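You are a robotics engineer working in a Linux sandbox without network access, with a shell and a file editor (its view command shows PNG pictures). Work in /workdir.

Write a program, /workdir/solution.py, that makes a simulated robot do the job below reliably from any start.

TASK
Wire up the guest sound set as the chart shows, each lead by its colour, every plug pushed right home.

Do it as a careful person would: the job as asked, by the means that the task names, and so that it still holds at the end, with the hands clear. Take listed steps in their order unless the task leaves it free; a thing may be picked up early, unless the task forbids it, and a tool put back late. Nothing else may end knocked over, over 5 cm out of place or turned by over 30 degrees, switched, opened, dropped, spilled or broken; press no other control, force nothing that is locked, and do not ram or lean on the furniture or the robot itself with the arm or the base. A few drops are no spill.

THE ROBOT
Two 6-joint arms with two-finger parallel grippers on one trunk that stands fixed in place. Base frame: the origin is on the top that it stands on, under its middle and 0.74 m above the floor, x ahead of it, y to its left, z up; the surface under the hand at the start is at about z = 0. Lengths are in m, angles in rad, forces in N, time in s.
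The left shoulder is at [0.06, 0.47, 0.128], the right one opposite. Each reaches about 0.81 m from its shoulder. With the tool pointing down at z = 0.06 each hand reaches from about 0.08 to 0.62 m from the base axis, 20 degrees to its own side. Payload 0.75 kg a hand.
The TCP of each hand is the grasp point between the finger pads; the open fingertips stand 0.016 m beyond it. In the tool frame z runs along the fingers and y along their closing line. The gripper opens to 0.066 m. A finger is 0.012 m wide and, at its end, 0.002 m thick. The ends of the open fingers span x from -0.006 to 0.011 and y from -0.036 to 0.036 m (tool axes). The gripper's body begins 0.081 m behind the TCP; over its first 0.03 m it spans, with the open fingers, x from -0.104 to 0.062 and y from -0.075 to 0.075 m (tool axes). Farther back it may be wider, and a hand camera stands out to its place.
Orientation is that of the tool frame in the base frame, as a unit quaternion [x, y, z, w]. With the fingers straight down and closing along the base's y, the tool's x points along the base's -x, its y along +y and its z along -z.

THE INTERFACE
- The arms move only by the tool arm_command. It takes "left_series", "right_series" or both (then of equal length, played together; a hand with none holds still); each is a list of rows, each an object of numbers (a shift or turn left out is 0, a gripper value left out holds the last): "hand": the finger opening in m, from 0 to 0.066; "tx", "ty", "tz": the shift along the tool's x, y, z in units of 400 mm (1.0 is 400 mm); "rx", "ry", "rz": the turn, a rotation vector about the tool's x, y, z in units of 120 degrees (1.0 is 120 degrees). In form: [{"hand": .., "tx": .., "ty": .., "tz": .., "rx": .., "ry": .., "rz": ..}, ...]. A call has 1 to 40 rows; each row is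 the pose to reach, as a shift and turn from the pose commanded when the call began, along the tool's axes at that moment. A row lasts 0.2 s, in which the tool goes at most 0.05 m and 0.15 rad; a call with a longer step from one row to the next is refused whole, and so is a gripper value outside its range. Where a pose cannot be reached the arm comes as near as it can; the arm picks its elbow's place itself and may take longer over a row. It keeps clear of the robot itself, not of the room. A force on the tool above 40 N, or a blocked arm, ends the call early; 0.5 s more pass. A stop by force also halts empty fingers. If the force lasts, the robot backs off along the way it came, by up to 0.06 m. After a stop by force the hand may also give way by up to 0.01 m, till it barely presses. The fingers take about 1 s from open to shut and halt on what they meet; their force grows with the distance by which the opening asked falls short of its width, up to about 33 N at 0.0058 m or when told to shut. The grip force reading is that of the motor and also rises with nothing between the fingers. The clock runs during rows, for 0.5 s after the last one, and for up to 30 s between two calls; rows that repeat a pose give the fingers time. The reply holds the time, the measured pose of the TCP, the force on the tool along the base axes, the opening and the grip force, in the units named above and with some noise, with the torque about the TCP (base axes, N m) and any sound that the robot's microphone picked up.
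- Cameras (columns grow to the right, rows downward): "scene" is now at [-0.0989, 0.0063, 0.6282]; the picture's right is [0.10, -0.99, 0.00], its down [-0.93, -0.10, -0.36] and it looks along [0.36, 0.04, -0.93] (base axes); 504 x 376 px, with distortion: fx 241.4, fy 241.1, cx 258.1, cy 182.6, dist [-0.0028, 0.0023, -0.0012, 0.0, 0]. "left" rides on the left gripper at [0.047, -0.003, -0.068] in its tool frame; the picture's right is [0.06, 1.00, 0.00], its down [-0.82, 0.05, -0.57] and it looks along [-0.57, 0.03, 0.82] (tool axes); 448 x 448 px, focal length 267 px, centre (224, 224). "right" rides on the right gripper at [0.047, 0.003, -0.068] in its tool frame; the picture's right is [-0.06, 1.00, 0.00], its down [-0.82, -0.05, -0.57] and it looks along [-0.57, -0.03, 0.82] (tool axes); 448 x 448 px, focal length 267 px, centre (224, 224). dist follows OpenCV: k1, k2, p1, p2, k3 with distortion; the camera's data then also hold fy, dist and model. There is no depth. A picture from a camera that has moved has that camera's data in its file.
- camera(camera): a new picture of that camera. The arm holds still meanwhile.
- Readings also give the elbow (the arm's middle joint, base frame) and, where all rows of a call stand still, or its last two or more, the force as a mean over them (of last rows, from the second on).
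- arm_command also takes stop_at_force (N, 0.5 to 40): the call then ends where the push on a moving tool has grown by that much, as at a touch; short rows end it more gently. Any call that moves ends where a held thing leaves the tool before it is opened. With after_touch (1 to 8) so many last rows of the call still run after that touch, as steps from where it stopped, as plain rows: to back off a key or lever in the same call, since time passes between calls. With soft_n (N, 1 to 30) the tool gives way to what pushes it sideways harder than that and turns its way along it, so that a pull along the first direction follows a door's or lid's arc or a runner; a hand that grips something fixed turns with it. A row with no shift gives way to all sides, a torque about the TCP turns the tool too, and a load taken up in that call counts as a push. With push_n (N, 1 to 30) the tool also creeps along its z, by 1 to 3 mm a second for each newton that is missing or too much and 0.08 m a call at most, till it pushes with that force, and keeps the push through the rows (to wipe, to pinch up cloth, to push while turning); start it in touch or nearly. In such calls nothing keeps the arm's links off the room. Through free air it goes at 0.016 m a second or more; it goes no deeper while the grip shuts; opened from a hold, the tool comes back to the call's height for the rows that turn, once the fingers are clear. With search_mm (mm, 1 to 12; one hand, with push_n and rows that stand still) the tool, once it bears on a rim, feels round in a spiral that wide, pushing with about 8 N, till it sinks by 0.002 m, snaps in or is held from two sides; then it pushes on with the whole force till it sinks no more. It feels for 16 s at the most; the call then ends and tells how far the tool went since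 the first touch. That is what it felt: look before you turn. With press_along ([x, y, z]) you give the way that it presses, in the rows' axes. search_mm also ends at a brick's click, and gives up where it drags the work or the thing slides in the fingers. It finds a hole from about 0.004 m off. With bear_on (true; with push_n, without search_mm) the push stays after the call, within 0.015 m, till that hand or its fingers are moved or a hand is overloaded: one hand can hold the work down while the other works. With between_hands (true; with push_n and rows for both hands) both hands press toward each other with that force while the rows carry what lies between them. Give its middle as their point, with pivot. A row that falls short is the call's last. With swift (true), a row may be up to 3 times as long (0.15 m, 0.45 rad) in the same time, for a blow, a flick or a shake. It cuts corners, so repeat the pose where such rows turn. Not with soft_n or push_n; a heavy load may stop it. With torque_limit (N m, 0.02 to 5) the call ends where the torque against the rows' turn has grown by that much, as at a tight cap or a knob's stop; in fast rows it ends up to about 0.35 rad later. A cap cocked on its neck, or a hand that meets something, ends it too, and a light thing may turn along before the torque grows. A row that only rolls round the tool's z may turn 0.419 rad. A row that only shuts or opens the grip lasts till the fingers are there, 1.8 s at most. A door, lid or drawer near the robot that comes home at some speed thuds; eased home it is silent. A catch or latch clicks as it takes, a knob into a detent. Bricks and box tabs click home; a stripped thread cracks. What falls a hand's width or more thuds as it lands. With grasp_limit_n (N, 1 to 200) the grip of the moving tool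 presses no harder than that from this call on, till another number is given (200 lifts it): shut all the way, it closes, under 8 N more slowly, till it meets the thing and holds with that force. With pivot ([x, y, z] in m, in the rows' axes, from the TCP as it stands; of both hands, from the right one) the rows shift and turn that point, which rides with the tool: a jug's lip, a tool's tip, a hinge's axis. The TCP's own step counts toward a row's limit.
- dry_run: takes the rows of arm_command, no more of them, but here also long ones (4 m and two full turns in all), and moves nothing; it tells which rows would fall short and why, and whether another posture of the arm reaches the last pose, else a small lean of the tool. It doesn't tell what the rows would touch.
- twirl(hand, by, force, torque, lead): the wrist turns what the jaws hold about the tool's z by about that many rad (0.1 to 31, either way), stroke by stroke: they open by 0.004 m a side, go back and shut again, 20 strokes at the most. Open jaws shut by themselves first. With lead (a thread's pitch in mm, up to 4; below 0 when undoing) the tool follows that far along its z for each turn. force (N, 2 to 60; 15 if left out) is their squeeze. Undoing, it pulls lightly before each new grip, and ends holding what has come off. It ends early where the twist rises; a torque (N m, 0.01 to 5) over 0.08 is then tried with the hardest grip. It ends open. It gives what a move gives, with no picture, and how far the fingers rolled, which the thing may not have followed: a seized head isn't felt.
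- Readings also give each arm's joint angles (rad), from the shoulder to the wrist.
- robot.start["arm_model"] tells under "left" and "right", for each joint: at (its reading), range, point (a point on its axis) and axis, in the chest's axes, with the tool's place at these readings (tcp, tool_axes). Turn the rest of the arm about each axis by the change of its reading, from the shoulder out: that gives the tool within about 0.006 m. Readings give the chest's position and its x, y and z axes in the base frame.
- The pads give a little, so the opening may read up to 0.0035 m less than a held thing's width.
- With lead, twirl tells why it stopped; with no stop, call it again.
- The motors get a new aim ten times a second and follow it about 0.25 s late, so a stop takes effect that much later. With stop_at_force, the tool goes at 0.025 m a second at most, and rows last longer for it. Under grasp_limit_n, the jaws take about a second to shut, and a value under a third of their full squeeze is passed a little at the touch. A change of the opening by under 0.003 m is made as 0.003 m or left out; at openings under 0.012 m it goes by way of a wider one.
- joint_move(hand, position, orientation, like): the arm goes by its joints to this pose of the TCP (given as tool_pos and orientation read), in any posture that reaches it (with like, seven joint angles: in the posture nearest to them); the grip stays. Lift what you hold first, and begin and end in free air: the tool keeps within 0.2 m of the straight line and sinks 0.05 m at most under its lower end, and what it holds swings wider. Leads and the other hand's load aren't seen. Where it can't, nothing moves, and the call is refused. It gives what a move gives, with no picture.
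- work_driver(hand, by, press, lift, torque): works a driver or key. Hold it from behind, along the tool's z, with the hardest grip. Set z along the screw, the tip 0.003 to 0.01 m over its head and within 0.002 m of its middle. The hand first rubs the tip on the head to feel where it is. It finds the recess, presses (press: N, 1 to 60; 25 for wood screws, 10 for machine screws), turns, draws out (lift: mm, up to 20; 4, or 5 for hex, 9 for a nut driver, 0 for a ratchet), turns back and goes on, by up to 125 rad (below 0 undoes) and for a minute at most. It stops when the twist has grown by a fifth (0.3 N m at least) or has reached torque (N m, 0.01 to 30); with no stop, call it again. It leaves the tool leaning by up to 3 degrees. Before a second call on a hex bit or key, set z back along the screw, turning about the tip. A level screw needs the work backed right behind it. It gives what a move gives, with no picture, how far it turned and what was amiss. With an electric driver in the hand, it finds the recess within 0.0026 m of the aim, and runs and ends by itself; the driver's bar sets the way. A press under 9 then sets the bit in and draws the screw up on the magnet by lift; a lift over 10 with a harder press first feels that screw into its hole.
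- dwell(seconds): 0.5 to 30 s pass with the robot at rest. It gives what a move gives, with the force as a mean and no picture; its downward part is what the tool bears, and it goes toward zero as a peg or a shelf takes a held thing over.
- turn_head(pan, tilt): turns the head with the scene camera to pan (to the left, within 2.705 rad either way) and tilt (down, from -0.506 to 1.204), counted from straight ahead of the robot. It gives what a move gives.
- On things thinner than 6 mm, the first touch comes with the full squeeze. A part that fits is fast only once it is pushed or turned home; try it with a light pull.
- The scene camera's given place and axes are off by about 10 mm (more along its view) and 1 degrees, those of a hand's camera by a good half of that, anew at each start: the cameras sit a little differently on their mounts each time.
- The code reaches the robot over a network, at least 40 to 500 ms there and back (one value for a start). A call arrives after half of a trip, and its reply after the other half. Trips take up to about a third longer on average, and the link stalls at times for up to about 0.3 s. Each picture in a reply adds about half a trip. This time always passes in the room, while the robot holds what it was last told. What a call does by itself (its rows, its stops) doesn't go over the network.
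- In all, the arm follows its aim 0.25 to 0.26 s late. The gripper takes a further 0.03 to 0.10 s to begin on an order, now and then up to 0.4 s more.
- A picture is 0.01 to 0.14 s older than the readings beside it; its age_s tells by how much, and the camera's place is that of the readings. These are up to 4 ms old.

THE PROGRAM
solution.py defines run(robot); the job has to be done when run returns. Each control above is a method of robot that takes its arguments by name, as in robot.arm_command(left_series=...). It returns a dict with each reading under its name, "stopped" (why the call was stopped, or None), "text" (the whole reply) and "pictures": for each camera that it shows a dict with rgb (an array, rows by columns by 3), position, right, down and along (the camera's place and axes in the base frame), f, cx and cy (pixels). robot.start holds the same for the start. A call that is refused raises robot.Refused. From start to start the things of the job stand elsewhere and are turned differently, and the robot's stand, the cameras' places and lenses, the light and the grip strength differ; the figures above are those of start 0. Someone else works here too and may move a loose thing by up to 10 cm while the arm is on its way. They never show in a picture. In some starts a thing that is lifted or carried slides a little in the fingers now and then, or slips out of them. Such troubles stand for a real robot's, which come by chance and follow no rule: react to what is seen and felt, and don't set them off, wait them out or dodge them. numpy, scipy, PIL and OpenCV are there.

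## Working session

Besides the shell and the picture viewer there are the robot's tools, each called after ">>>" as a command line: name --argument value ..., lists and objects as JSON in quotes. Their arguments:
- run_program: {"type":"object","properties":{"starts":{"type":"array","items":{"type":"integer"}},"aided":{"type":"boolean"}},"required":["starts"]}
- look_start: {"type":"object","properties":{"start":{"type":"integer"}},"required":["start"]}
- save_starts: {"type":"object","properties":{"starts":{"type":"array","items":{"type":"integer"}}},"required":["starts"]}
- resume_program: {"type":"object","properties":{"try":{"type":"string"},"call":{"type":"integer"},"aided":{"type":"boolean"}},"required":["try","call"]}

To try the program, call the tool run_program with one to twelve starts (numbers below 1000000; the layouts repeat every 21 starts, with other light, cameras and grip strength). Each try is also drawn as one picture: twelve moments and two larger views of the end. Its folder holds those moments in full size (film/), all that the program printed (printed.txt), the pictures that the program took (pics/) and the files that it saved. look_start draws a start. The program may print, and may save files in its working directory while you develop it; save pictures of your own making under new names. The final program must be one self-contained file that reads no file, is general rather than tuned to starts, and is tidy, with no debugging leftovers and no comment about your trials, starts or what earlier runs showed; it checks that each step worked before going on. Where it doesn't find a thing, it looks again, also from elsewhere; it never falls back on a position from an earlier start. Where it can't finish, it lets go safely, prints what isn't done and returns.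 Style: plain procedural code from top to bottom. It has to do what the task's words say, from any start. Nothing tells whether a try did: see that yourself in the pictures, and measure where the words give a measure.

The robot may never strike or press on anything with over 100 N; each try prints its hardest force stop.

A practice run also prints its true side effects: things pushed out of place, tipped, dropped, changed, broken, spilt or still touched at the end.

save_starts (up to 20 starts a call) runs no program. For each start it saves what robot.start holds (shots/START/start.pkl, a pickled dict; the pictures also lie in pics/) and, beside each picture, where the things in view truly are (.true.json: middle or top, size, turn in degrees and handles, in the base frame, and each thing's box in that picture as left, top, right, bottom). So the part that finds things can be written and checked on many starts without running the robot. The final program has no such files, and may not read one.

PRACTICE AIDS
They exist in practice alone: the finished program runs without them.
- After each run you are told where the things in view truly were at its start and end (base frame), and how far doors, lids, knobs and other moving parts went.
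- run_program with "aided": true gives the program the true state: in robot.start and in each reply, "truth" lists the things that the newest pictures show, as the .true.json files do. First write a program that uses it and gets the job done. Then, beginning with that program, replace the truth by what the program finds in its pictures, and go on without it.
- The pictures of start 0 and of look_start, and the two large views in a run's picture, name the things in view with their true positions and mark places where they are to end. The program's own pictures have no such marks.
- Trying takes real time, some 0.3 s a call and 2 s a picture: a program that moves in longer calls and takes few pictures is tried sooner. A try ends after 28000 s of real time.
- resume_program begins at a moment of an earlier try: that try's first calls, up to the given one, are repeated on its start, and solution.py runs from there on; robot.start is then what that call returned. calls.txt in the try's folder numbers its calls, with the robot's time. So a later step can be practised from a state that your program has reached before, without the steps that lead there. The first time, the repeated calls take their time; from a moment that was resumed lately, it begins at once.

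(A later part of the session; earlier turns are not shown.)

```bash
cd /workdir && cat src/20_edges.py src/30_fingers.py src/40_world.py
```

```text
# ---------------------------------------------------------------- pictures

def make_view(picture):
    """A picture with its camera's place: R holds the picture's right, down and viewing direction."""
    rgb = picture["rgb"].astype(np.float32)
    axes = np.column_stack([picture["right"], picture["down"], picture["along"]])
    return SimpleNamespace(rgb=rgb, smooth=cv2.GaussianBlur(rgb, (0, 0), 0.7), f=picture["f"],
                           centre=np.array([picture["cx"], picture["cy"]]) - 0.5,
                           p=np.array(picture["position"], float), R=Rotation.from_matrix(axes).as_matrix())


def pixels(view, points):
    """Where points, given in the camera's own frame, show in the picture."""
    return points[..., :2] / np.maximum(points[..., 2:], 1e-3) * view.f + view.centre


def sample(image, uv):
    uv = uv.astype(np.float32)
    return cv2.remap(image, uv[..., 0], uv[..., 1], cv2.INTER_LINEAR, borderMode=cv2.BORDER_REPLICATE)


def in_picture(view, uv, border=2):
    rows, columns = view.rgb.shape[:2]
    return np.all((uv > border) & (uv < np.array([columns, rows]) - 1 - border), axis=-1)


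def find_edges(image, uv, normals, reach, signed):
    """Offset (px) and strength of the best edge on each normal; signed edges fall along it."""
    steps = np.arange(-reach - 1.5, reach + 1.51, 0.5)
    along = normals[:, ::-1] * [1, -1]
    line = uv[:, None] + steps[:, None] * normals[:, None]
    profile = sum(sample(image, line + k * along[:, None]) for k in (-1.0, 0.0, 1.0)) / 3
    fall = (profile[:, :-2] - profile[:, 2:]).reshape(len(uv), len(steps) - 2, -1)
    slope = np.maximum(fall.sum(2), 0) if signed else np.linalg.norm(fall, axis=2)
    peak = (slope[:, 1:-1] >= slope[:, :-2]) & (slope[:, 1:-1] > slope[:, 2:])
    score = peak * slope[:, 1:-1] * np.exp(-0.5 * (steps[2:-2] / (0.8 * reach + 0.5)) ** 2)
    k, n = score.argmax(1), np.arange(len(uv))
    a, b, c = slope[n, k], slope[n, k + 1], slope[n, k + 2]
    return steps[k + 2] + 0.25 * (a - c) / np.minimum(a - 2 * b + c, -1e-6), np.where(score[n, k] > 0, b, 0.0)


def fit_outline(view, outline, groups, start, prior, reaches, hidden=None):
    """Moves a model's parameters till its outline lies on the picture's edges.

    outline(x) gives, for each group, points and outward normals in the camera's frame and which of them
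    count; a group is (image, signed, least edge strength, pixel noise). prior(x) gives further residuals.
    Returns the parameters, their covariance and each group's (points on an edge, points in view).
    """
    x = np.array(start, float)
    for reach in reaches:
        marks, support = [], []
        for (points, normals, valid), (image, signed, least, noise) in zip(outline(x), groups):
            uv = pixels(view, points)
            normal = unit(pixels(view, points + 1e-4 * normals) - uv + 1e-12)
            valid = valid & in_picture(view, uv) & (points[:, 2] > 0.02)
            if hidden is not None:
                valid &= sample(hidden, uv[None])[0] < 0.01
            offset, strength = find_edges(image, uv, normal, reach, signed)
            weight = valid * np.clip(strength / least - 0.5, 0, 1)
            marks.append((uv + offset[:, None] * normal, normal, weight, np.full(len(uv), noise)))
            support.append((int(np.sum((weight > 0.3) & (np.abs(offset) < 0.5 + noise))), int(valid.sum())))
        goal, normal, weight, noise = (np.concatenate(part) for part in zip(*marks))

        def residuals(y):
            uv = pixels(view, np.concatenate([part[0] for part in outline(y)]))
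            return np.r_[((uv - goal) * normal).sum(1) / noise, prior(y)]

        miss = residuals(x)
        jacobian = np.column_stack([(residuals(x + 1e-6 * e) - miss) / 1e-6 for e in np.eye(len(x))])
        step = np.zeros(len(x))
        for _ in range(5):
            rest = (miss + jacobian @ step)[:len(goal)] * noise
            w = np.r_[weight / (1 + (rest / (0.3 * reach + 0.2)) ** 2) ** 2, np.ones(len(miss) - len(goal))]
            information = jacobian.T @ (jacobian * w[:, None])
            step = -np.linalg.solve(information, jacobian.T @ (w * miss))
        x += step
    return x, np.linalg.inv(information), support


def edge_grain(image, hidden):
    """The edges' directions as doubled angles, so that clutter cancels out."""
    gx, gy = np.atleast_3d(cv2.Sobel(image, -1, 1, 0) / 8, cv2.Sobel(image, -1, 0, 1) / 8)
    grain = np.dstack([(gx * gx - gy * gy).sum(2), 2 * (gx * gy).sum(2)])
    return grain * ((1 - hidden) / ((gx * gx + gy * gy).sum(2) + 0.06))[..., None]


def search_outline(view, grain, outline, mean, cov, count, keep=4):
    """The likeliest few parameter sets, by drawing ever closer round those that lie best on edges."""
    root, rng = np.linalg.cholesky(cov), np.random.default_rng(1)
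    points, normals, valid = joined(outline(mean))
    valid = np.flatnonzero(valid & in_picture(view, pixels(view, points), -40))
    valid = valid[::1 + len(valid) // 130]
    if len(valid) < 10:
        return [mean]
    uv = pixels(view, points[valid])
    normal = unit(pixels(view, (points + 1e-4 * normals)[valid]) - uv + 1e-12)
    want = np.column_stack([normal[:, 0] ** 2 - normal[:, 1] ** 2, 2 * normal[:, 0] * normal[:, 1]])
    slope = np.array([(joined(outline(mean + 1e-3 * column))[0] - points)[valid] / 1e-3 for column in root.T])
    spread = np.sqrt(((pixels(view, points[valid] + 0.01 * slope) - uv) ** 2).sum((0, 2)).mean()) / 0.01
    draws = 1.3 * rng.standard_normal((count, len(mean)))
    for blur in (4.0, 3.0, 2.3, 1.8, 1.4, 1.0):
        field = cv2.copyMakeBorder(cv2.GaussianBlur(grain, (0, 0), blur) * blur, 1, 1, 1, 1, cv2.BORDER_CONSTANT)
        moved = points[valid].astype(np.float32) + np.tensordot(draws.astype(np.float32), slope.astype(np.float32), 1)
        score = (sample(field, pixels(view, moved) + 1) * want).sum((1, 2)) - 0.25 * (draws ** 2).sum(1)
        best = draws[np.argsort(-score)[:200]]
        shake = rng.standard_normal((6000, len(mean))) * rng.uniform(0.3, 3, (6000, 1)) * min(0.3, blur / spread)
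        draws = np.vstack([best, np.repeat(best, 30, axis=0) + shake])
    found = [best[0]]
    for draw in best:
        if len(found) < keep and all(np.abs(np.tensordot(draw - other, slope, 1)).max() > 0.004 for other in found):
            found.append(draw)
    return [mean + root @ draw for draw in found]


def straight_edge(a, b, outward, count):
    """Points from a to b (camera frame) with the normals that show them as an outline."""
    points = a + (b - a) * ((np.arange(count) + 0.5) / count)[:, None]
    normal = unit(np.cross(a, b))
    return points, np.tile(normal * np.sign(normal @ outward), (count, 1)), np.ones(count, bool)


def joined(parts):
    return tuple(np.concatenate(part) for part in zip(*parts))


def circle(centre, u, v, radius, count):
    """A circle in the plane of u and v; its normals lie square to it as the camera sees it."""
    angle = np.arange(count)[:, None] * 2 * np.pi / count
    radial = np.cos(angle) * u + np.sin(angle) * v
    points = centre + radius * radial
    normals = unit(np.cross(points, np.cos(angle) * v - np.sin(angle) * u))
    return points, normals * np.sign((normals * radial).sum(1))[:, None], np.ones(count, bool)


def grazing(a, b, radius):
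    """Where the sight grazes a rounded edge, from an eye a and b beyond its two faces; and whether it does."""
    angle = np.arctan2(b, a) + np.sign(a - b) * np.arccos(np.minimum(1.0, radius / np.hypot(a, b)))
    return np.cos(angle), np.sin(angle), (np.cos(angle) > 0.02) & (np.sin(angle) > 0.02)


def rounded_box(R, t, low, high, radius, counts):
    """The silhouette of a box with rounded edges whose frame is R, t in the camera's frame."""
    low, high, eye, parts = np.add(low, radius), np.subtract(high, radius), -R.T @ t, []
    for axis, count in enumerate(counts):
        i, j = (axis + 1) % 3, (axis + 2) % 3
        si, sj = np.repeat([[-1, -1, 1, 1], [-1, 1, -1, 1]], count, axis=1)
        points, normals = np.empty((4 * count, 3)), np.zeros((4 * count, 3))
        points[:, axis] = low[axis] + (high[axis] - low[axis]) * np.tile(np.arange(count) + 0.5, 4) / count
        points[:, i], points[:, j] = np.where(si > 0, high[i], low[i]), np.where(sj > 0, high[j], low[j])
        cos, sin, seen = grazing(si * (eye[i] - points[:, i]), sj * (eye[j] - points[:, j]), radius)
        normals[:, i], normals[:, j] = si * cos, sj * sin
        parts.append(((points + radius * normals) @ R.T + t, normals @ R.T, seen))
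    return joined(parts)


def flanks(R, t, back, front, count):
    """The two sides of a cone round the frame's x; back and front are (x, radius)."""
    eye, slope = -R.T @ t, (front[1] - back[1]) / (front[0] - back[0])
    spread = np.arccos(np.clip((back[1] + slope * (eye[0] - back[0])) / np.hypot(eye[1], eye[2]), -1, 1))
    angle = np.arctan2(eye[2], eye[1]) + np.repeat([spread, -spread], count)
    x = back[0] + (front[0] - back[0]) * np.tile(np.arange(count) + 0.5, 2) / count
    radial = np.cos(angle)[:, None] * R[:, 1] + np.sin(angle)[:, None] * R[:, 2]
    points = t + x[:, None] * R[:, 0] + (back[1] + slope * (x - back[0]))[:, None] * radial
    return points, radial, np.ones(2 * count, bool)


def rim(R, t, x, way, radius, rounding, count):
    """The silhouette of the rounded end, at x and facing this way, of a cylinder round the frame's x."""
    angle = (np.arange(count)[:, None] + 0.5) * 2 * np.pi / count
    radial, outward = np.cos(angle) * R[:, 1] + np.sin(angle) * R[:, 2], way * R[:, 0]
    points = t + x * R[:, 0] - rounding * outward + (radius - rounding) * radial
    cos, sin, seen = grazing(-(points * radial).sum(1), -points @ outward, rounding)
    normals = cos[:, None] * radial + sin[:, None] * outward
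    return points + rounding * normals, normals, seen


def clear_of(part, a, b, radius):
    """The part without the points whose line of sight passes a rod from a to b."""
    rays, rod = unit(part[0]), a + np.linspace(0, 1, 12)[:, None] * (b - a)
    return part[0], part[1], part[2] & ((rod ** 2).sum(1) - (rays @ rod.T) ** 2 > radius ** 2).all(1)


# ---------------------------------------------------------------- the hand's camera and fingers

def finger_corners(mount, gap, side):
    """A finger's outline, from its far edge round the tip to its near ridge, in the camera's frame."""
    return ((FINGER + [0, gap / 2, 0]) * [1, side, 1] - mount[0]) @ mount[1]


def finger_outline(mount, gap):
    parts = []
    for side in (1, -1):
        far, toe, heel, near = finger_corners(mount, gap, side)
        outward = -(far + near)
        parts += [straight_edge(far, 0.97 * toe + 0.03 * far, outward, 14),
                  straight_edge(0.88 * toe + 0.12 * heel, 0.12 * toe + 0.88 * heel, outward, 6),
                  straight_edge(0.97 * heel + 0.03 * near, near, outward, 14)]
    return joined(parts)


def finger_mask(view, mount, gap, margin=3):
    mask = np.zeros(view.rgb.shape[:2], np.uint8)
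    for side in (1, -1):
        far, toe, heel, near = pixels(view, finger_corners(mount, gap, side))
        far, near = toe + 900 * unit(far - toe), heel + 900 * unit(near - heel)
        cv2.fillPoly(mask, [np.round([far, toe, heel, near, far + near - toe]).astype(np.int32)], 1)
    return cv2.dilate(mask, np.ones((2 * margin + 1,) * 2, np.uint8)).astype(np.float32)


def fit_mount(view, given, gap):
    """The camera's true place and axes in the tool frame, from the outline of the dark fingers; or None."""
    dark = -np.sqrt(view.smooth.mean(2))
    points, normals, _ = finger_outline(given, gap)
    normal = unit(pixels(view, points + 1e-4 * normals) - pixels(view, points))
    grid = np.stack(np.meshgrid(*[np.arange(-0.016, 0.0161, 0.0016)] * 3), -1).reshape(-1, 3)
    uv = pixels(view, points - (grid @ given[1])[:, None])
    contrast = np.clip(sample(dark, uv - 4 * normal) - sample(dark, uv + 4 * normal), -1, 3) * in_picture(view, uv)
    mount_of = lambda x: (given[0] + x[3:], given[1] @ turn(x[:3]))
    x, _, support = fit_outline(view, lambda x: [finger_outline(mount_of(x), gap)], [(dark, True, 0.4, 0.6)],
                                np.r_[0, 0, 0, grid[contrast.sum(1).argmax()]],
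                                lambda x: x / np.repeat([0.007, 0.005], 3), (7, 5, 3, 2, 2))
    return mount_of(x) if support[0][0] > 0.6 * support[0][1] > 20 else None


# ---------------------------------------------------------------- where the hands and the boxes are
# One filter holds each joint's offset from its reading and each box's x, y and heading.

def new_bot(robot):
    bot = SimpleNamespace(robot=robot, jobs=[], overview=None, scene_shift=np.zeros(3), state=np.zeros(12 + 3 * len(BOXES)), cov=np.eye(12 + 3 * len(BOXES)))
    bot.arms = {name: new_arm(bot, name) for name in ("left", "right")}
    bot.boxes = {name: SimpleNamespace(name=name, seated_at=None, slots=12 + 3 * i + np.arange(3), **sizes)
                 for i, (name, sizes) in enumerate(BOXES.items())}
    note(bot, robot.start)
    for arm in bot.arms.values():
        place = forward(arm, np.array([arm.at[0], 0.2, 1.6, 0.0, 1.3, 1.1]))[2][:3]
        loose = np.diag(np.radians([2.0, 2.0, 2.0, 4.0, 2.5, 3.5]) ** -2)
        bot.cov[np.ix_(arm.slots, arm.slots)] = np.linalg.inv(loose + place.T @ place / 0.009 ** 2)
    return bot


def loosen(bot, slots, spread):
    bot.cov[slots, slots] += np.square(spread)


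def set_box(bot, box, place, spread):
    bot.state[box.slots] = place
    bot.cov[box.slots, :] = bot.cov[:, box.slots] = 0.0
    loosen(bot, box.slots, spread)


def box_pose(place):
    return np.array([place[0], place[1], 0.0]), turn(UP * place[2])


def socket_pose(bot, box, y):
    p, R = box_pose(bot.state[box.slots])
    return p + R @ [0.0, y, SOCKET_HEIGHT], R


def camera_pose(arm, q):
    p, R = forward(arm, q)[:2]
    return p + R @ arm.mount[0], R @ arm.mount[1]


def hand_view(bot, arm, picture):
    view = make_view(picture)
    view.q, view.wood, view.hidden = arm.q, arm.wood, finger_mask(view, arm.mount, arm.gap)
    view.p, view.R = camera_pose(arm, true_joints(bot, arm))
    travel = 0.0 if arm.seen_at is None else np.abs(arm.q - arm.seen_at).max()
    loosen(bot, arm.slots, 0.0007 + 0.004 * min(1.0, travel / 0.4))
    arm.seen_at = arm.q
    return view


def look(bot, arm):
    return hand_view(bot, arm, bot.robot.camera(camera=arm.name)["pictures"][arm.name])


def box_outline(box, R, t, plugged=()):
    """Silhouette, socket rings and socket holes of a box whose frame is R, t in the camera's frame."""
    rings, holes = [], []
    for _, y, kind in box.sockets:
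        centre, (wide, high) = t + R @ [0.0, y, SOCKET_HEIGHT], KINDS[kind].hole
        rings.append(circle(centre, R[:, 1], R[:, 2], box.ring, 28))
        if KINDS[kind].flat:
            for a, b, count in ((wide * R[:, 1], high * R[:, 2], 6), (0.7 * high * R[:, 2], wide * R[:, 1], 2)):
                holes += [straight_edge(centre + s * b - 0.85 * a, centre + s * b + 0.85 * a, s * b, count) for s in (1, -1)]
        else:
            holes.append(circle(centre, R[:, 1], R[:, 2], wide, 12))
    body = rounded_box(R, t, [0.0, -box.width / 2, 0.0], [BOX_DEPTH, box.width / 2, box.height], BOX_ROUNDING,
                       (12, int(box.width / 0.006), 10))
    parts = [body, joined(rings), joined(holes)]
    for job in plugged:
        centre = t + R @ [0.0, job.y, SOCKET_HEIGHT]
        parts = [clear_of(part, centre, centre - 0.04 * R[:, 0], job.kind.across[0] + 0.001) for part in parts]
    return parts


def see_box(bot, arm, view, box, draws=3000, least=7):
    """Fits a box to a hand's picture and, if it fits, takes that into the filter."""
    slots = np.r_[arm.slots, box.slots]
    mean, cov = bot.state[slots], bot.cov[np.ix_(slots, slots)]
    whiten = np.linalg.inv(np.linalg.cholesky(cov))

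    def outline(x):
        (eye, axes), (p, R) = camera_pose(arm, view.q + x[:6]), box_pose(x[6:])
        return box_outline(box, axes.T @ R, axes.T @ (p - eye), [job for job in bot.jobs if job.inside and job.box is box])

    light = view.smooth.mean(2)
    groups = [(view.smooth, False, 9, 1.0), (light, True, 5, 0.5), (-light, True, 8, 0.7)]
    fits = [fit_outline(view, outline, groups, start, lambda x: whiten @ (x - mean), (5, 4, 3, 2, 2), view.hidden)
            for start in search_outline(view, edge_grain(np.sqrt(view.smooth), view.hidden), outline, mean, cov, draws)]
    x, after, (body, rings, holes) = max(fits, key=lambda fit: sum(2 * hits - count for hits, count in fit[2]))
    view.report = (body, rings, holes, float(np.linalg.norm(whiten @ (x - mean))), outline(x))
    if body[0] < 0.6 * body[1] - 6 or rings[0] + holes[0] < max(least, 0.55 * (rings[1] + holes[1])):
        return False
    gain = bot.cov[:, slots] @ whiten.T @ whiten
    bot.state = bot.state + gain @ (x - mean)
    bot.cov = bot.cov + gain @ (after - cov) @ gain.T
    view.p, view.R = camera_pose(arm, view.q + x[:6])
    return True
```

```bash
cd /workdir && cat src/50_plugs.py src/55_scene.py src/60_room.py
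```

```text
# ---------------------------------------------------------------- plugs and cords in pictures

def world_pixels(view, points):
    return pixels(view, (np.asarray(points) - view.p) @ view.R)


def chroma(rgb):
    logs = np.log(np.maximum(rgb, 0) + 6)
    return logs[..., [0, 2]] - logs[..., [1]]


def table_colour(view):
    """The usual colour of the table before the boxes, which shows this camera's colour cast."""
    x, y = np.meshgrid(np.arange(0.08, 0.4, 0.005), np.arange(-0.35, 0.5, 0.005))
    uv = world_pixels(view, np.dstack([x, y, 0 * x]))
    rgb = sample(view.smooth, uv)[in_picture(view, uv)]
    return np.median(chroma(rgb[rgb.sum(1) > 0.6 * np.percentile(rgb.sum(1), 90)]), axis=0)


def colour_share(view, colour, least=0.5):
    """How surely each pixel has a lead's colour, from 0 to 1."""
    hue, shift = np.array(COLOURS[colour].hue), chroma(view.smooth) - view.wood
    along, aside = shift @ hue / (hue @ hue), np.abs(shift @ [hue[1], -hue[0]]) / (hue @ hue)
    return (np.clip((along - least) / 0.2 + 0.5, 0, 1) * np.clip((0.5 * along - aside) / 0.1, 0, 1)).astype(np.float32)


def cover(view, mask, points):
    """Marks the hull of these points, given in the camera's frame, in a mask."""
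    if points[:, 2].max() > 0.02:
        hull = cv2.convexHull(np.clip(pixels(view, points), -3000, 3000).astype(np.int32))
        cv2.fillConvexPoly(mask, hull, 1.0)


def corners(pose, low, high):
    return np.stack(np.meshgrid(*zip(low, high)), -1).reshape(-1, 3) @ pose[1].T + pose[0]


def plug_corners(pose, kind, margin):
    half = np.add(kind.across, margin)
    return corners(pose, np.r_[-BARREL - RELIEF - margin, -half], np.r_[margin, half])


def off_table(bot, view):
    """Where a picture shows boxes, what stands behind them, or plugs that are in already."""
    mask = np.zeros(view.rgb.shape[:2], np.float32)
    for box in bot.boxes.values():
        pose = box_pose(bot.state[box.slots])
        hull = corners(pose, [0.006, -box.width / 2, 0.0], [BOX_DEPTH, box.width / 2, box.height + 0.01])
        cover(view, mask, (hull - view.p) @ view.R)
    for job in bot.jobs:
        if job.inside:
            cover(view, mask, (plug_corners(socket_pose(bot, job.box, job.y), job.kind, 0.005) - view.p) @ view.R)
    return mask


def table_grid(low, high, height, pitch):
    x, y = np.meshgrid(np.arange(low[0], high[0], pitch), np.arange(low[1], high[1], pitch))
    return np.dstack([x, y, np.full_like(x, height)])


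def find_plugs(bot, view, colour, kind, low, high, least=0.5):
    """Plugs of a colour lying on the table between low and high, best first, as (score, pose)."""
    pitch, wide = 0.0015, kind.across[0]
    grid = table_grid(np.subtract(low, 0.04), np.add(high, 0.04), kind.across[1], pitch)
    uv = world_pixels(view, grid)
    share = sample(colour_share(view, colour, least) * (1 - off_table(bot, view)), uv) * in_picture(view, uv)
    dx, dy = np.meshgrid(*[np.arange(-24, 25) * pitch] * 2)
    scores, headings = [], np.radians(np.arange(0, 360, 7.5))
    for heading in headings:
        along, aside = dx * np.cos(heading) + dy * np.sin(heading), np.abs(dy * np.cos(heading) - dx * np.sin(heading))
        zones = ((1.0, (np.abs(along) < 0.014) & (aside < wide - 0.0005)),
                 (0.3, (along < -0.017) & (along > -0.034) & (aside < 0.002)),
                 (-0.8, (np.abs(along + 0.007) < 0.025) & (np.abs(aside - wide - 0.005) < 0.0025)),
                 (-0.6, (along > 0.019) & (along < 0.03) & (aside < 0.004)))
        scores.append(cv2.filter2D(share, -1, sum(weight * zone / zone.sum() for weight, zone in zones)))
    best, way, found = np.max(scores, axis=0), np.argmax(scores, axis=0), []
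    while len(found) < 4:
        at = np.unravel_index(best.argmax(), best.shape)
        if best[at] < 0.55:
            break
        heading = wrap(headings[way[at]])
        found.append((float(best[at]), (grid[at] + BARREL / 2 * level(heading), turn(UP * heading))))
        away = (grid - grid[at]) @ turn(UP * heading)
        best[(np.abs(away[..., 0]) < 0.03) & (np.abs(away[..., 1]) < 1.7 * wide)] = 0.0
    return found


def plug_outline(kind, R, t):
    """The silhouette of a plug's coloured part, whose frame is R, t in the camera's frame."""
    (wide, high), at = kind.across, lambda x: t + x * R[:, 0]
    if kind.flat:
        barrel = rounded_box(R, t, [-BARREL, -wide, -high], [0.0, wide, high], 0.002, (14, 10, 4))
    else:
        barrel = joined([flanks(R, t, (0.0015 - BARREL, wide), (-0.0015, wide), 16),
                         rim(R, t, 0.0, 1, wide, 0.0013, 32), rim(R, t, -BARREL, -1, wide, 0.0013, 32)])
    relief = flanks(R, t, (-BARREL - RELIEF, 0.0027), (-BARREL, 0.004), 8)
    return joined([clear_of(barrel, at(-BARREL - 0.002), at(-BARREL - 0.02), 0.0044),
                   clear_of(relief, at(0.003 - BARREL), at(0.01 - BARREL), high + 0.0005)])


def fit_plug(view, colour, kind, pose, spread, hidden):
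    """Fits a plug near a pose in the camera's frame; spread is in turns about and shifts along its axes.

    Returns the pose and the share of its outline that lies on edges.
    """
    middle = np.array([BARREL / 2, 0.0, 0.0])

    def moved(x):
        R = pose[1] @ turn(x[:3])
        return pose[0] + pose[1] @ (x[3:] - middle) + R @ middle, R

    outline = lambda x: [plug_outline(kind, *moved(x)[::-1])]
    groups = [(view.smooth @ np.float32(COLOURS[colour].tint), True, 7, 0.5)]
    starts = search_outline(view, edge_grain(3 * colour_share(view, colour), hidden), outline, np.zeros(6),
                            np.diag(np.square(spread)), 4000, keep=2)
    fits = [fit_outline(view, outline, groups, start, lambda x: x / spread, (5, 4, 3, 2, 2), hidden) for start in starts]
    x, cov, [(hits, count)] = max(fits, key=lambda fit: 2 * fit[2][0][0] - fit[2][0][1])
    view.plug_report = (hits, count, x, np.sqrt(np.diag(cov)), outline(x))
    return moved(x), hits / max(count, 30)


def fit_lying(view, colour, kind, pose, slip):
    """Refines the pose of a plug that lies within slip of a guess; None if it is not there."""
    near = view.R.T @ (pose[0] - view.p), view.R.T @ pose[1]
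    (t, R), share = fit_plug(view, colour, kind, near, np.array([0.06, 0.06, 0.04 + 15 * slip, slip, slip, 0.003]), view.hidden)
    return (view.p + view.R @ t, view.R @ R) if share > 0.65 else None


# ---------------------------------------------------------------- the head's camera

def scene_view(bot):
    view = make_view(bot.robot.camera(camera="scene")["pictures"]["scene"])
    view.wood = table_colour(view)
    return view


def paint_share(view, paint):
    """How surely each pixel has a box's paint, judged against the table's colour and brightness."""
    shift, light = chroma(view.smooth) - view.wood, view.smooth.sum(2) + 1
    table = sample(light, world_pixels(view, table_grid((0.1, -0.3), (0.3, 0.35), 0.0, 0.005)))
    bright = np.log(light / np.median(table))
    ramp = lambda value, low, high: np.clip((value - low) / (high - low), 0, 1)
    share = {"green": ramp(shift @ [-0.9, -0.45], 0.12, 0.35), "orange": ramp(shift @ [0.5, -0.85], 0.15, 0.4),
             "black": ramp(bright, -0.45, -0.85) * ramp(shift @ [-0.9, -0.45], 0.35, 0.12),
             "grey": ramp(shift @ [-0.45, 0.89], 0.07, 0.17) * ramp(bright, -0.9, -0.6)}[paint]
    share = cv2.morphologyEx(share.astype(np.float32), cv2.MORPH_OPEN, np.ones((2, 2), np.uint8))
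    return cv2.morphologyEx(share, cv2.MORPH_CLOSE, np.ones((5, 5), np.uint8))


def find_box(view, box, right, left):
    """A box's x, y and heading in the head's picture, with y between right and left; or None."""
    share, w, h = paint_share(view, box.paint), box.width / 2, box.height
    across, steps = np.arange(0.005 - w, w, 0.01), np.linspace(0.1, 0.9, 4)
    inside = np.array([[s * BOX_DEPTH, y, h] for s in steps for y in across]
                      + [[0.0, y, s * h] for s in steps[:3] for y in across])
    outside = np.array([[-0.01, y, 0.0] for y in np.linspace(-w, w, 7)]
                       + [[s * BOX_DEPTH, side * (w + 0.01), 0.0] for s in steps for side in (1, -1)])
    grid, best = table_grid((0.2, right), (0.5, left), 0.0, 0.007).reshape(-1, 1, 3), (0.0, None)
    for heading in np.radians(np.arange(-24, 25, 8)):
        at = lambda points: sample(share, world_pixels(view, grid + points @ turn(UP * heading).T))
        score = at(inside).mean(1) - np.minimum(at(outside), at(outside + h * UP)).mean(1)
        best = max(best, (score.max(), np.r_[grid[score.argmax(), 0, :2], heading]), key=lambda pair: pair[0])
    if best[0] < 0.35:
        return None

    def outline(x):
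        p, R = box_pose(x)
        return box_outline(box, view.R.T @ R, view.R.T @ (p - view.p))[:1]

    spread = np.array([0.006, 0.01, 0.12])
    start = search_outline(view, edge_grain(np.sqrt(view.smooth), 0 * share), outline, best[1], np.diag(spread ** 2), 2000)[0]
    return fit_outline(view, outline, [(view.smooth, False, 6, 1.0)], start, lambda x: (x - best[1]) / spread, (2, 2, 1))[0]


def find_boxes(bot, view):
    """The boxes' places by name. The two pale boxes are told apart by the end of the row at which they stand."""
    places = {name: find_box(view, box, -0.45, 0.55) for name, box in bot.boxes.items() if box.paint != "grey"}
    if any(place is None for place in places.values()):
        return None
    ys = [place[1] for place in places.values()]
    places["jingle player"] = find_box(view, bot.boxes["jingle player"], max(ys) + 0.05, max(ys) + 0.27)
    places["field recorder"] = find_box(view, bot.boxes["field recorder"], min(ys) - 0.27, min(ys) - 0.05)
    return None if any(place is None for place in places.values()) else places


# ---------------------------------------------------------------- keeping clear

def block(low, high, pitch):
    steps = [np.linspace(a, b, int(np.ceil((b - a) / pitch)) + 1) for a, b in zip(low, high)]
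    return np.stack(np.meshgrid(*steps), -1).reshape(-1, 3)


def hand_points(gap):
    """Points on the fingers, the gripper's body, its camera and the wrist, in the tool frame."""
    depth = np.arange(0.0, 0.098, 0.004)[:, None]
    x = 0.0007 - 0.365 * depth + np.linspace(0, 1, 4) * (0.0103 + 0.565 * depth)
    fingers = [np.dstack(np.broadcast_arrays(x, side * (gap / 2 + 0.002 + 0.42 * depth), 0.016 - depth)).reshape(-1, 3)
               for side in (1, -1)]
    return np.vstack(fingers + [block((-0.104, -0.075, -0.111), (0.062, 0.075, -0.081), 0.03),
                                block((0.03, -0.025, -0.1), (0.075, 0.025, -0.05), 0.025),
                                block((-0.04, -0.04, -0.2), (0.04, 0.04, -0.12), 0.04)])


def plug_points(kind):
    return block((-BARREL, -kind.across[0], -kind.across[1]), (kind.pin, *kind.across), 0.02)


def room(bot, points):
    """How far the nearest of these points stays from the boxes, the plugs in them, the pole and the arms' feet."""
    x, y, z = points.T
    least = min((np.hypot(x, y) - np.interp(z, [0.058, 0.062, 0.1, 0.11], [0.05, 0.04, 0.04, 0.026])).min(),
                (np.hypot(x - 0.06, np.abs(y) - 0.47) - np.interp(z, [0.02, 0.03], [0.105, 0.07])).min())
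    blocks = [(box_pose(bot.state[box.slots]), (front, -box.width / 2, -1.0), (BOX_DEPTH, box.width / 2, top))
              for box in bot.boxes.values() for front, top in ((0.0, box.height), (0.04, 0.08))]
    blocks += [(socket_pose(bot, job.box, job.y), (-0.05, -0.009, -1.0), (0.0, 0.009, 0.007)) for job in bot.jobs if job.inside]
    for (p, R), low, high in blocks:
        local = (points - p) @ R
        beyond = np.maximum(low - local, local - high)
        least = min(least, (np.linalg.norm(np.maximum(beyond, 0), axis=1) + np.minimum(beyond.max(1), 0)).min())
    return least


def elbow_in(arm, q, more=0.0):
    """The left upper arm must not swing far out to the side, where the wall is."""
    return arm.side < 0 or 0.3 * np.sin(-q[1]) * np.sin(q[0]) + 0.057 * abs(np.cos(q[0])) < ELBOW_ROOM + more


def posture(arm, pose):
    """Joint angles for a pose, or None."""
    away = heading_of(pose[0] - arm.point[0])
    roll = wrap(heading_of(pose[1][:, 1]) - np.pi / 2 - away)
    q = inverse(arm, *pose, np.array([-away * arm.side, 0.1, 1.8, 0.0, 1.2, roll * arm.side]))
    return q if q is not None and elbow_in(arm, q) else None


def room_at(bot, pose, points):
    return room(bot, pose[0] + points @ pose[1].T)


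def fits(bot, arm, pose, points, margin):
    return room_at(bot, pose, points) >= margin and posture(arm, pose) is not None


def passable(bot, arm, q, poses, points, margin):
    path = joint_path(arm, q, poses, 0.015)
    return path is not None and all(
        (elbow_in(arm, step, 0.005) or not elbow_in(arm, q)) and room_at(bot, forward(arm, step), points) >= margin for step in path)


def ways_out(bot, arm, q, points, height):
    """Joint angles in the open, at least this high, to which a straight way leads from q."""
    p, R = forward(arm, q)[:2]
    rise, found = max(0.0, height - p[2]), []
    margin = min(0.008, room_at(bot, (p, R), points) - 0.002)
    upright = tool_axes(heading_of(R[:, 1]) - np.pi / 2, -0.17)
    for pose in ((p + rise * UP, R), (p - rise * R[:, 2], R), (p + rise * UP - 0.02 * level(0.0), R),
                 (p + rise * UP, upright), (p + rise * UP + 0.025 * unit(p * [1, 1, 0]), R),
                 (p + rise * UP - 0.02 * level(0.0) - 0.03 * level(arm.side * np.pi / 2), upright)):
        if len(found) < 2 and room_at(bot, pose, points) >= 0.012 and passable(bot, arm, q, [pose], points, margin):
            found.append(joint_path(arm, q, [pose])[-1])
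    return found


def find_route(bot, arm, goal, points, heights):
    """Poses that lead up, across and down to the goal with everything clear; or None."""
    start, end = true_joints(bot, arm), posture(arm, goal)
    for height in heights:
        for up in ways_out(bot, arm, start, points, height):
            for down in ways_out(bot, arm, end, points, height):
                first, last = forward(arm, up)[:2], forward(arm, down)[:2]
                middle = np.clip((first[0] + last[0]) / 2, [0.18, -0.25, height], [0.25, 0.25, height])
                neutral = [[(p, tool_axes(heading_of(p - arm.point[0]), 0.0))]
                           for p in (middle, np.array([0.2, 0.15 * arm.side, height]))]
                for via in [[], [(middle, first[1])], [(middle, last[1])]] + neutral:
                    if passable(bot, arm, up, via + [last], points, 0.01):
                        return [first] + via + [last, goal]
    return None


def travel(bot, arm, goals, grip, margin=0.01):
    """Goes to the first of the goals that has room and a free way; returns it, or None. With no grip, it carries a plug."""
    points = hand_points(arm.gap if grip is None else grip)
    if arm.held is not None:
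        points = np.vstack([points, plug_points(arm.job.kind) @ arm.held[1].T + arm.held[0]])
    for goal in goals:
        route = fits(bot, arm, goal, points, margin) and find_route(bot, arm, goal, points, TRAVEL_HEIGHTS[grip is None])
        if route:
            if not move(bot, arm, route, grip, wait=1):
                raise Trouble("the %s arm was stopped on its way" % arm.name)
            return goal
    return None


def park(bot, arm):
    goal = np.array([0.3, 0.42 * arm.side, 0.26]), tool_axes(0.0, 0.0)
    if np.linalg.norm(tool_pose(bot, arm)[0] - goal[0]) > 0.03 and travel(bot, arm, [goal], 0.04) is None:
        raise Trouble("the %s hand has no free way" % arm.name)


def leanings(tilts, leans):
    """Pairs of tilt and lean in radians; the earlier in their lists, the sooner."""
    pairs = sorted((i + j, j, tilt, side * lean) for i, tilt in enumerate(tilts) for j, lean in enumerate(leans)
                   for side in ((1, -1) if lean else (1,)))
    return [np.radians(pair[2:]) for pair in pairs]
```

```bash
cd /workdir && cat src/70_boxes.py src/80_pick.py src/85_insert.py
```

```text
# ---------------------------------------------------------------- the boxes

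def calibrate_hand(bot, arm):
    """Finds how the hand's camera sits on its mount, and its colour cast, over the bare table."""
    for x, y, heading in ((0.2, 0.22, -0.6), (0.22, 0.15, -1.2), (0.24, 0.28, -0.2)):
        travel(bot, arm, [(np.array([x, y * arm.side, 0.15]), tool_axes(heading * arm.side, -0.1))], 0.034)
        view = make_view(bot.robot.camera(camera=arm.name)["pictures"][arm.name])
        given = arm.R.T @ (view.p - arm.p), arm.R.T @ view.R
        arm.mount, arm.wood = fit_mount(view, given, arm.gap), table_colour(view)
        if arm.mount is not None:
            return
    arm.mount = given


def spot_boxes(bot):
    """The boxes' places as the head sees them, with both arms out of its way."""
    for arm in bot.arms.values():
        park(bot, arm)
    for pan, tilt in ((0.0, 1.08), (0.15, 0.95), (-0.15, 1.18)):
        bot.robot.turn_head(pan=pan, tilt=tilt)
        places = find_boxes(bot, scene_view(bot))
        if places is not None:
            return places
    raise Trouble("the five boxes are not to be seen")


def survey(bot, arm, box, y=0.0):
    """Measures a box with the empty hand's camera; if it is not where it was, the head looks for it first."""
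    for back, up, again in ((0.05, 0.07, False), (0.07, 0.12, False), (0.07, 0.1, True), (0.09, 0.09, False)):
        if again:
            set_box(bot, box, spot_boxes(bot)[box.name] + bot.scene_shift, [0.01, 0.01, 0.05])
        p, R = socket_pose(bot, box, y)
        poses = [(p + R @ [-back, -aside * arm.side, up + rise], tool_axes(heading_of(R[:, 0]) + 7 * aside * arm.side, tilt, lean))
                 for rise in (0.0, 0.03) for aside in (0.0, 0.03, 0.06) for tilt, lean in leanings((8, 0, -7), (0, 10))]
        if travel(bot, arm, poses, 0.06) is not None:
            view = look(bot, arm)
            if see_box(bot, arm, view, box, 30000):
                return view
            loosen(bot, box.slots, [0.012, 0.012, 0.06])
    raise Trouble("the %s is not to be found" % box.name)


def seat(bot, arm, box):
    """Slides a box back against the rail with the fingertips, so that it stands firm when a plug is pushed in."""
    p, R = box_pose(bot.state[box.slots])
    ahead, gap = level(0.0), 0.045
    front = p - (0.012 + 0.03 * abs(R[1, 0])) * ahead
    poses = [(front + UP * (height + gap / 2 * abs(np.sin(lean))) - tool_axes(0.0, tilt, lean) @ PAD, tool_axes(0.0, tilt, lean))
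             for height in (0.024, 0.046) for tilt, lean in leanings((26, 22), (0, 7, 14, 21))]
    if travel(bot, arm, poses, gap, 0.002) is not None:
        start = tool_pose(bot, arm)[0]
        for _ in range(8):
            last, axes = tool_pose(bot, arm)
            reply = press(bot, arm, axes.T @ ahead, box.slides_at, 6)
            if reply["stopped"] or (tool_pose(bot, arm)[0] - last) @ ahead < 0.002 or (last - start) @ ahead > 0.12:
                break
        relax(bot, arm)
        end, axes = tool_pose(bot, arm)
        set_box(bot, box, [(end + axes @ FINGER[1])[0], p[1], 0.0], [0.004, 0.01, 0.07])
        shift(bot, arm, 0.012 * UP - 0.018 * ahead)
        survey(bot, arm, box)
    box.seated_at = bot.state[box.slots]


def is_seated(bot, box):
    return box.seated_at is not None and np.all(np.abs(bot.state[box.slots] - box.seated_at) < [0.012, 0.03, 0.1])


def prepare(bot):
    """Finds the boxes, and has each arm learn its camera and its own errors on them."""
    places = spot_boxes(bot)
    for name, box in bot.boxes.items():
        set_box(bot, box, places[name], [0.007, 0.008, 0.045])
    for axis in (12, 13):
        bot.cov[axis::3, axis::3] += 0.013 ** 2
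    for arm, names in zip(bot.arms.values(), (("mic preamp", "audio interface", "jingle player"),
                                              ("headphone amp", "field recorder"))):
        calibrate_hand(bot, arm)
        for name in names:
            survey(bot, arm, bot.boxes[name])
            bot.scene_shift += (bot.state[bot.boxes[name].slots] - places[name]) * [1, 1, 0] / len(places)
        for name in names:
            seat(bot, arm, bot.boxes[name])
        park(bot, arm)


# ---------------------------------------------------------------- taking a plug

def tool_for(pose, held):
    """The tool's pose that puts a held plug at this pose."""
    R = pose[1] @ held[1].T
    return pose[0] - R @ held[0], R


def held_pose(bot, arm):
    p, R = tool_pose(bot, arm)
    return p + R @ arm.held[0], R @ arm.held[1]


def backed_off(pose, by):
    return pose[0] - by * pose[1][:, 2], pose[1]


def settle(bot, arm, pose, grip=None):
    for _ in range(3):
        if not move(bot, arm, [pose], grip, step=0.015):
            raise Trouble("the %s hand met something" % arm.name)
        if np.linalg.norm(tool_pose(bot, arm)[0] - pose[0]) < 0.0012 or arm.force[2] > 9:
            return


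def seek(bot, arm, job):
    """Looks over the table, from one place after another, for a plug of the lead; takes the one nearest the boxes."""
    front = box_pose(bot.state[bot.boxes["audio interface"].slots])[0]
    for back, aside, heading in ((0.11, 0.22, -90), (0.2, 0.18, 10), (0.2, 0.05, -10), (0.05, 0.1, -130), (0.1, 0.1, 70),
                                 (0.11, -0.02, -90), (0.2, -0.15, -20)):
        poses = [(front + [-back + ahead, (aside - inward) * arm.side, 0.16], tool_axes(np.radians(heading * arm.side), -0.3))
                 for ahead in (0.0, 0.04) for inward in (0.0, 0.04)]
        if travel(bot, arm, poses, 0.066) is None:
            continue
        view = bot.overview = look(bot, arm)
        found = find_plugs(bot, view, job.colour, job.kind, (0.0, view.p[1] - 0.3), (front[0], view.p[1] + 0.3))
        fitted = [fit_lying(view, job.colour, job.kind, pose, 0.003) for score, pose in found if score > 0.9]
        if any(fitted):
            return max(filter(None, fitted), key=lambda pose: (pose[0] - BARREL / 2 * pose[1][:, 0])[0])
    raise Trouble("no loose %s plug is to be seen" % job.colour)


def cords_round(view, job, pose):
    """Places on the table round a lying plug, in its frame, at which a cord or another plug shows."""
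    own = np.zeros(view.rgb.shape[:2], np.float32)
    cover(view, own, (plug_corners(pose, job.kind, 0.001) - view.p) @ view.R)
    share = np.max([colour_share(view, colour) * (1 - own * (colour == job.colour)) for colour in COLOURS], axis=0)
    grid = table_grid((-0.04, -0.025), (0.04, 0.025), 0.003 - job.kind.across[1], 0.001)
    return grid[sample(share, world_pixels(view, pose[0] + grid @ pose[1].T)) > 0.6]


def grasp_pose(pose, kind, grasp):
    """The tool's pose with its fingers astride a lying plug and their lowest corner a little above the table."""
    R = tool_axes(heading_of(pose[1][:, 0]) + grasp.turn, grasp.tilt, grasp.lean)
    drop = 0.005 * abs(R[2, 0]) + (kind.across[0] + grasp.spare / 2 + 0.002) * abs(R[2, 1])
    depth = (kind.across[1] - grasp.floor - drop) / -R[2, 2]
    return pose[0] + grasp.station * pose[1][:, 0] + depth * R[:, 2] - R @ PAD, R


def plan_grasp(bot, arm, kind, pose, cords):
    """The plainest grasp that has room and pinches no cord. One that stays above the cords serves only to move the plug."""
    grasps = []
    for station, spare in product((-0.019, -0.023, -0.015, -0.01, -0.005), (0.014, 0.01, 0.006)):
        pinched = np.sum((np.abs(cords[:, 0] - station) < 0.008) & (np.abs(cords[:, 1]) < kind.across[0] + spare / 2 + 0.003))
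        on_top = np.sum((np.abs(cords[:, 0] - station) < 0.008) & (np.abs(cords[:, 1]) < kind.across[0]))
        for (tilt, floor), lean, back in product(((15, 0.0007), (22, 0.0007), (8, 0.0007), (3, 0.0042), (-12, 0.0007)),
                                                 (0, 6, -6, 12, -12, 18, -18, 25, -25), (0, 1)):
            cost = (abs(station + 0.019) * 150 + (0.014 - spare) * (150 if lean == 0 else -50) + abs(lean) * 0.3 + abs(tilt - 15) * 0.15
                    + 3 * (station > -0.012) + 3 * (floor > 0.002) + 10 * back + min(12, 0.4 * (on_top if floor > 0.002 else pinched)))
            grasps.append((cost, SimpleNamespace(station=station, spare=spare, tilt=np.radians(tilt), lean=np.radians(lean),
                                                 floor=floor, turn=np.pi * back, gap=2 * kind.across[0] + spare)))
    points = {spare: hand_points(2 * kind.across[0] + spare) for spare in (0.014, 0.01, 0.006)}
    for _, grasp in sorted(grasps, key=lambda pair: pair[0]):
        goal = grasp_pose(pose, kind, grasp)
        if all(fits(bot, arm, backed_off(goal, by), points[grasp.spare], 0.003) for by in (0.0, 0.04)):
            return grasp
    raise Trouble("the fingers have no room round the plug")


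def see_held(bot, arm, view):
    """Measures how the plug lies in the fingers, and hides it from the search for the box."""
    kind, (eye, axes) = arm.job.kind, arm.mount
    near, hidden = (axes.T @ (arm.held[0] - eye), axes.T @ arm.held[1]), finger_mask(view, arm.mount, arm.gap, 1)
    for spread in ([0.02, 0.06, 0.03, 0.002, 0.001, 0.002], [0.04, 0.2, 0.06, 0.007, 0.001, 0.004]):
        (t, R), share = fit_plug(view, arm.job.colour, kind, near, np.array(spread), hidden)
        if share > 0.85:
            break
    if share < 0.6 or arm.gap < kind.across[1]:
        raise Trouble("the %s plug is not in the fingers" % arm.job.colour)
    arm.held = eye + axes @ t, axes @ R
    cover(view, view.hidden, plug_corners((t, R), kind, 0.002))
    cover(view, view.hidden, corners((t, R), np.r_[0.0, np.negative(kind.hole)], np.r_[kind.pin + 0.0005, kind.hole]))


def holds_well(arm, slack=0.0):
    """Whether the pads lie squarely on the barrel's rear half, so that the plug can be pushed home."""
    station, _, height = arm.held[1].T @ (PAD - arm.held[0])
    tilt, ahead = np.arcsin(arm.held[1][2, 0]), arm.held[1][0, 0] < 0
    return (ahead and -0.028 - slack < station < -0.0115 + slack and height < -0.0018 + slack
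            and 0.08 - 30 * slack < tilt < 0.5 + 30 * slack and arm.gap < 2 * arm.job.kind.across[0] + 0.001)


def close_on(bot, arm, job, pose):
    """Shuts the fingers on a plug that lies at this pose between them."""
    p, R = tool_pose(bot, arm)
    along = unit(R.T @ pose[1][:, 0] * [1, 0, 1])
    side = np.array([0.0, -np.sign(along[0]), 0.0])
    arm.job, arm.held = job, (R.T @ (pose[0] - p) * [1, 0, 1], np.column_stack([along, side, np.cross(along, side)]))
    set_grip(bot, arm, 0.0)
    if arm.gap < job.kind.across[1]:
        raise Trouble("the fingers missed the %s plug" % job.colour)


def let_go(bot, arm):
    """Opens the fingers a little and draws them up off the plug."""
    set_grip(bot, arm, min(0.066, max(arm.gap, 0.012) + 0.009))
    arm.held = arm.job = None
    p, R = tool_pose(bot, arm)
    move(bot, arm, [backed_off((p, R), 0.022)], step=0.012)


def grab(bot, arm, job, pose):
    """Steers the fingers down round a lying plug, shuts them and lifts it; from under a cord it is first drawn back."""
    cords, grasp = np.zeros((0, 3)), None
    for height, slip in ((0.04, 0.004), (0.012, 0.002)):
        last, grasp = grasp, plan_grasp(bot, arm, job.kind, pose, cords)
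        goal = grasp_pose(pose, job.kind, grasp)
        if last is None or last.turn != grasp.turn:
            if travel(bot, arm, [backed_off(goal, 0.04)], grasp.gap, 0.003) is None:
                raise Trouble("the %s hand has no free way to the %s plug" % (arm.name, job.colour))
        if last is not None:
            move(bot, arm, [backed_off(goal, by) for by in (0.03, height)], grasp.gap)
        view = look(bot, arm)
        pose = fit_lying(view, job.colour, job.kind, pose, slip)
        if pose is None:
            raise Trouble("the %s plug is no longer where it was" % job.colour)
        if last is None:
            cords = cords_round(view, job, pose)
    settle(bot, arm, grasp_pose(pose, job.kind, grasp))
    close_on(bot, arm, job, pose)
    ahead = cords[(cords[:, 0] > grasp.station) & (cords[:, 0] < job.kind.pin) & (np.abs(cords[:, 1]) < job.kind.across[0] + 0.005)]
    p, R = tool_pose(bot, arm)
    ways = [[backed_off((p, R), 0.025)]]
    if min(np.sum(ahead[:, 1] > 0.002), np.sum(ahead[:, 1] < -0.002)) > 8:
        behind = p + 0.002 * UP - (job.kind.pin + 0.012 - ahead[:, 0].min()) * level(heading_of(pose[1][:, 0])), R
        ways.insert(0, [(p + 0.002 * UP, R), behind, backed_off(behind, 0.025)])
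    move(bot, arm, next((way for way in ways if passable(bot, arm, true_joints(bot, arm), way, hand_points(arm.gap), 0.0)), ways[-1]), step=0.012)
    see_held(bot, arm, look(bot, arm))


def clear_spots(bot, arm, kind, near):
    """Poses for a plug on the bare table, well off the boxes; the barest and nearest first."""
    view = bot.overview
    taken = np.maximum(np.max([colour_share(view, colour) for colour in COLOURS], axis=0), 0.05 * view.hidden)
    front = min(bot.state[box.slots][0] for box in bot.boxes.values())
    centres = table_grid((0.12, near[0][1] - 0.15), (front - 0.06, near[0][1] + 0.15), 0.003, 0.015).reshape(-1, 3)
    zone, spots = block((-0.045, -0.022, 0.0), (kind.pin, 0.022, 0.0), 0.003), []
    for heading in np.radians([0, -45, -90]) * arm.side:
        uv = world_pixels(view, centres[:, None] + zone @ turn(UP * heading).T)
        cost = (30 * np.where(in_picture(view, uv), sample(taken, uv), 0.05).mean(1) + 8 * np.linalg.norm(centres - near[0], axis=1)
                + 0.4 * abs(wrap(heading - heading_of(near[1][:, 0]))))
        spots += [(price, centre, heading) for price, centre in zip(cost, centres)]
    return [(centre * [1, 1, 0] + kind.across[1] * UP, turn(UP * heading)) for _, centre, heading in sorted(spots, key=lambda spot: spot[0])[:150]]


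def put_down(bot, arm):
    """Lays the held plug on a bare part of the table and lets go; returns its pose there."""
    kind = arm.job.kind
    goals = (tool_for((p + 0.012 * UP, R), arm.held) for p, R in clear_spots(bot, arm, kind, held_pose(bot, arm)))
    travel(bot, arm, (goal for goal in goals if fits(bot, arm, goal, hand_points(0.035), 0.012)), None, 0.004)
    p, R = tool_pose(bot, arm)
    lowest = min(((plug_points(kind) @ arm.held[1].T + arm.held[0]) @ R.T)[:, 2].min(), (FINGER @ R.T)[:, 2].min())
    shift(bot, arm, UP * (0.001 - lowest - p[2]), step=0.01, stop_at_force=12.0)
    p, R = held_pose(bot, arm)
    let_go(bot, arm)
    return p * [1, 1, 0] + kind.across[1] * UP, turn(UP * heading_of(R[:, 0]))


def take(bot, arm, job):
    """Ends with a plug of the job's lead held well; one that cannot be taken so is first moved to a better place."""
    pose = seek(bot, arm, job)
    for _ in range(3):
        grab(bot, arm, job, pose)
        if holds_well(arm):
            return
        pose = put_down(bot, arm)
    raise Trouble("the %s plug does not lie well in the fingers" % job.colour)


# ---------------------------------------------------------------- plugging in

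def aim(bot, arm, job, depth, aside=(0.0, 0.0)):
    """The tool's pose that puts the held plug's tip this deep into its socket."""
    p, R = socket_pose(bot, job.box, job.y)
    return tool_for((p + R @ [depth - job.kind.pin, *aside], R @ turn([job.roll, 0.0, 0.0])), arm.held)


def tip_of(bot, arm, job):
    """Where the held plug's tip is in its socket's frame."""
    (p, R), (socket, axes) = held_pose(bot, arm), socket_pose(bot, job.box, job.y)
    return axes.T @ (p + job.kind.pin * R[:, 0] - socket)


def watch(bot, arm, job):
    """Measures plug and socket in one picture."""
    view = look(bot, arm)
    see_held(bot, arm, view)
    if not see_box(bot, arm, view, job.box):
        loosen(bot, job.box.slots, [0.01, 0.01, 0.05])
        if not see_box(bot, arm, view, job.box, 30000):
            raise Trouble("the %s is not where it was" % job.box.name)


def bring(bot, arm, job):
    """Carries the plug to just before its socket; rolls it about its axis if the arm needs the room."""
    points = hand_points(arm.gap + 0.009)
    for job.roll in np.radians((0,) if job.kind.flat else (0, 8, -8, 16, -16, 24, -24)):
        if fits(bot, arm, aim(bot, arm, job, job.kind.pin), points, 0.002):
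            if travel(bot, arm, [aim(bot, arm, job, -0.025)], None, 0.004) is not None:
                break
    else:
        raise Trouble("the %s plug has no free way to the %s" % (job.colour, job.box.name))
    watch(bot, arm, job)
    if not is_seated(bot, job.box):
        raise Trouble("the %s has been moved" % job.box.name)


def step_to(bot, arm, job, depth, aside=(0.0, 0.0), harder=0.0):
    """One step toward a depth on the socket's axis. To push harder, each joint is strained by its share of that force."""
    q, goal = true_joints(bot, arm), aim(bot, arm, job, depth, aside)
    _, R, jacobian, _ = forward(arm, q)
    if np.linalg.norm(turn_of(goal[1] @ R.T)) < 0.014:
        goal = goal[0] + (goal[1] - R) @ (arm.held[0] + job.kind.pin * arm.held[1][:, 0]), R
    path = joint_path(arm, q, [goal], 0.012)
    if path is None:
        raise Trouble("the %s is out of reach" % job.box.name)
    return follow(bot, arm, path + jacobian[:3].T @ held_pose(bot, arm)[1][:, 0] * harder / STIFFNESS)


def steer(bot, arm, job, aside):
    """Brings the tip onto the socket's mouth. It always goes forward, since joints that turn back land less exactly."""
    for k in range(12):
        if not holds_well(arm, 0.0012):
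            raise Trouble("the %s plug has slid in the fingers" % job.colour)
        depth = tip_of(bot, arm, job)[0]
        if depth > -0.0015:
            step_to(bot, arm, job, -0.014, aside)
            depth = tip_of(bot, arm, job)[0]
        step_to(bot, arm, job, depth + max(0.0012, -0.5 * depth - 0.0005), aside)
        watch(bot, arm, job)
        tip = tip_of(bot, arm, job)
        if tip[0] > -0.005 and np.hypot(*(tip[1:] - aside)) < 0.0004 + 0.00005 * k:
            return
    raise Trouble("the %s plug does not come onto its socket" % job.colour)


def thrust(bot, arm, job, until, most, aside):
    """Pushes the plug on along the socket's axis till it snaps, is this deep, or holds out against that force."""
    depth, blocked = tip_of(bot, arm, job)[0], False
    for _ in range(30):
        free = step_to(bot, arm, job, depth + (0.0005 if blocked else 0.003), aside, 2.5 * blocked)
        last, depth = depth, tip_of(bot, arm, job)[0]
        blocked = depth < last + 0.001
        if "snap" in bot.heard:
            return True
        if not free or depth > until or (blocked and -arm.force @ held_pose(bot, arm)[1][:, 0] > most):
            break
    return False


def insert(bot, arm, job):
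    bring(bot, arm, job)
    steer(bot, arm, job, np.zeros(2))
    job.inside = True
    thrust(bot, arm, job, job.kind.pin + 0.003, 27, np.zeros(2))
    relax(bot, arm)
    let_go(bot, arm)


def inspect(bot, arm, job):
    """Looks at a socket and notes whether its plug is in it, and how far that still stands out."""
    view = survey(bot, arm, job.box, job.y)
    p, R = socket_pose(bot, job.box, job.y)
    guess = p - 0.003 * R[:, 0], R
    near = view.R.T @ (guess[0] - view.p), view.R.T @ guess[1]
    (t, _), share = fit_plug(view, job.colour, job.kind, near, np.array([0.02, 0.02, 0.02, 0.3 * job.kind.pin, 0.0005, 0.0003]), view.hidden)
    job.inside, job.out = share > 0.6, (p - view.p - view.R @ t) @ R[:, 0]
```

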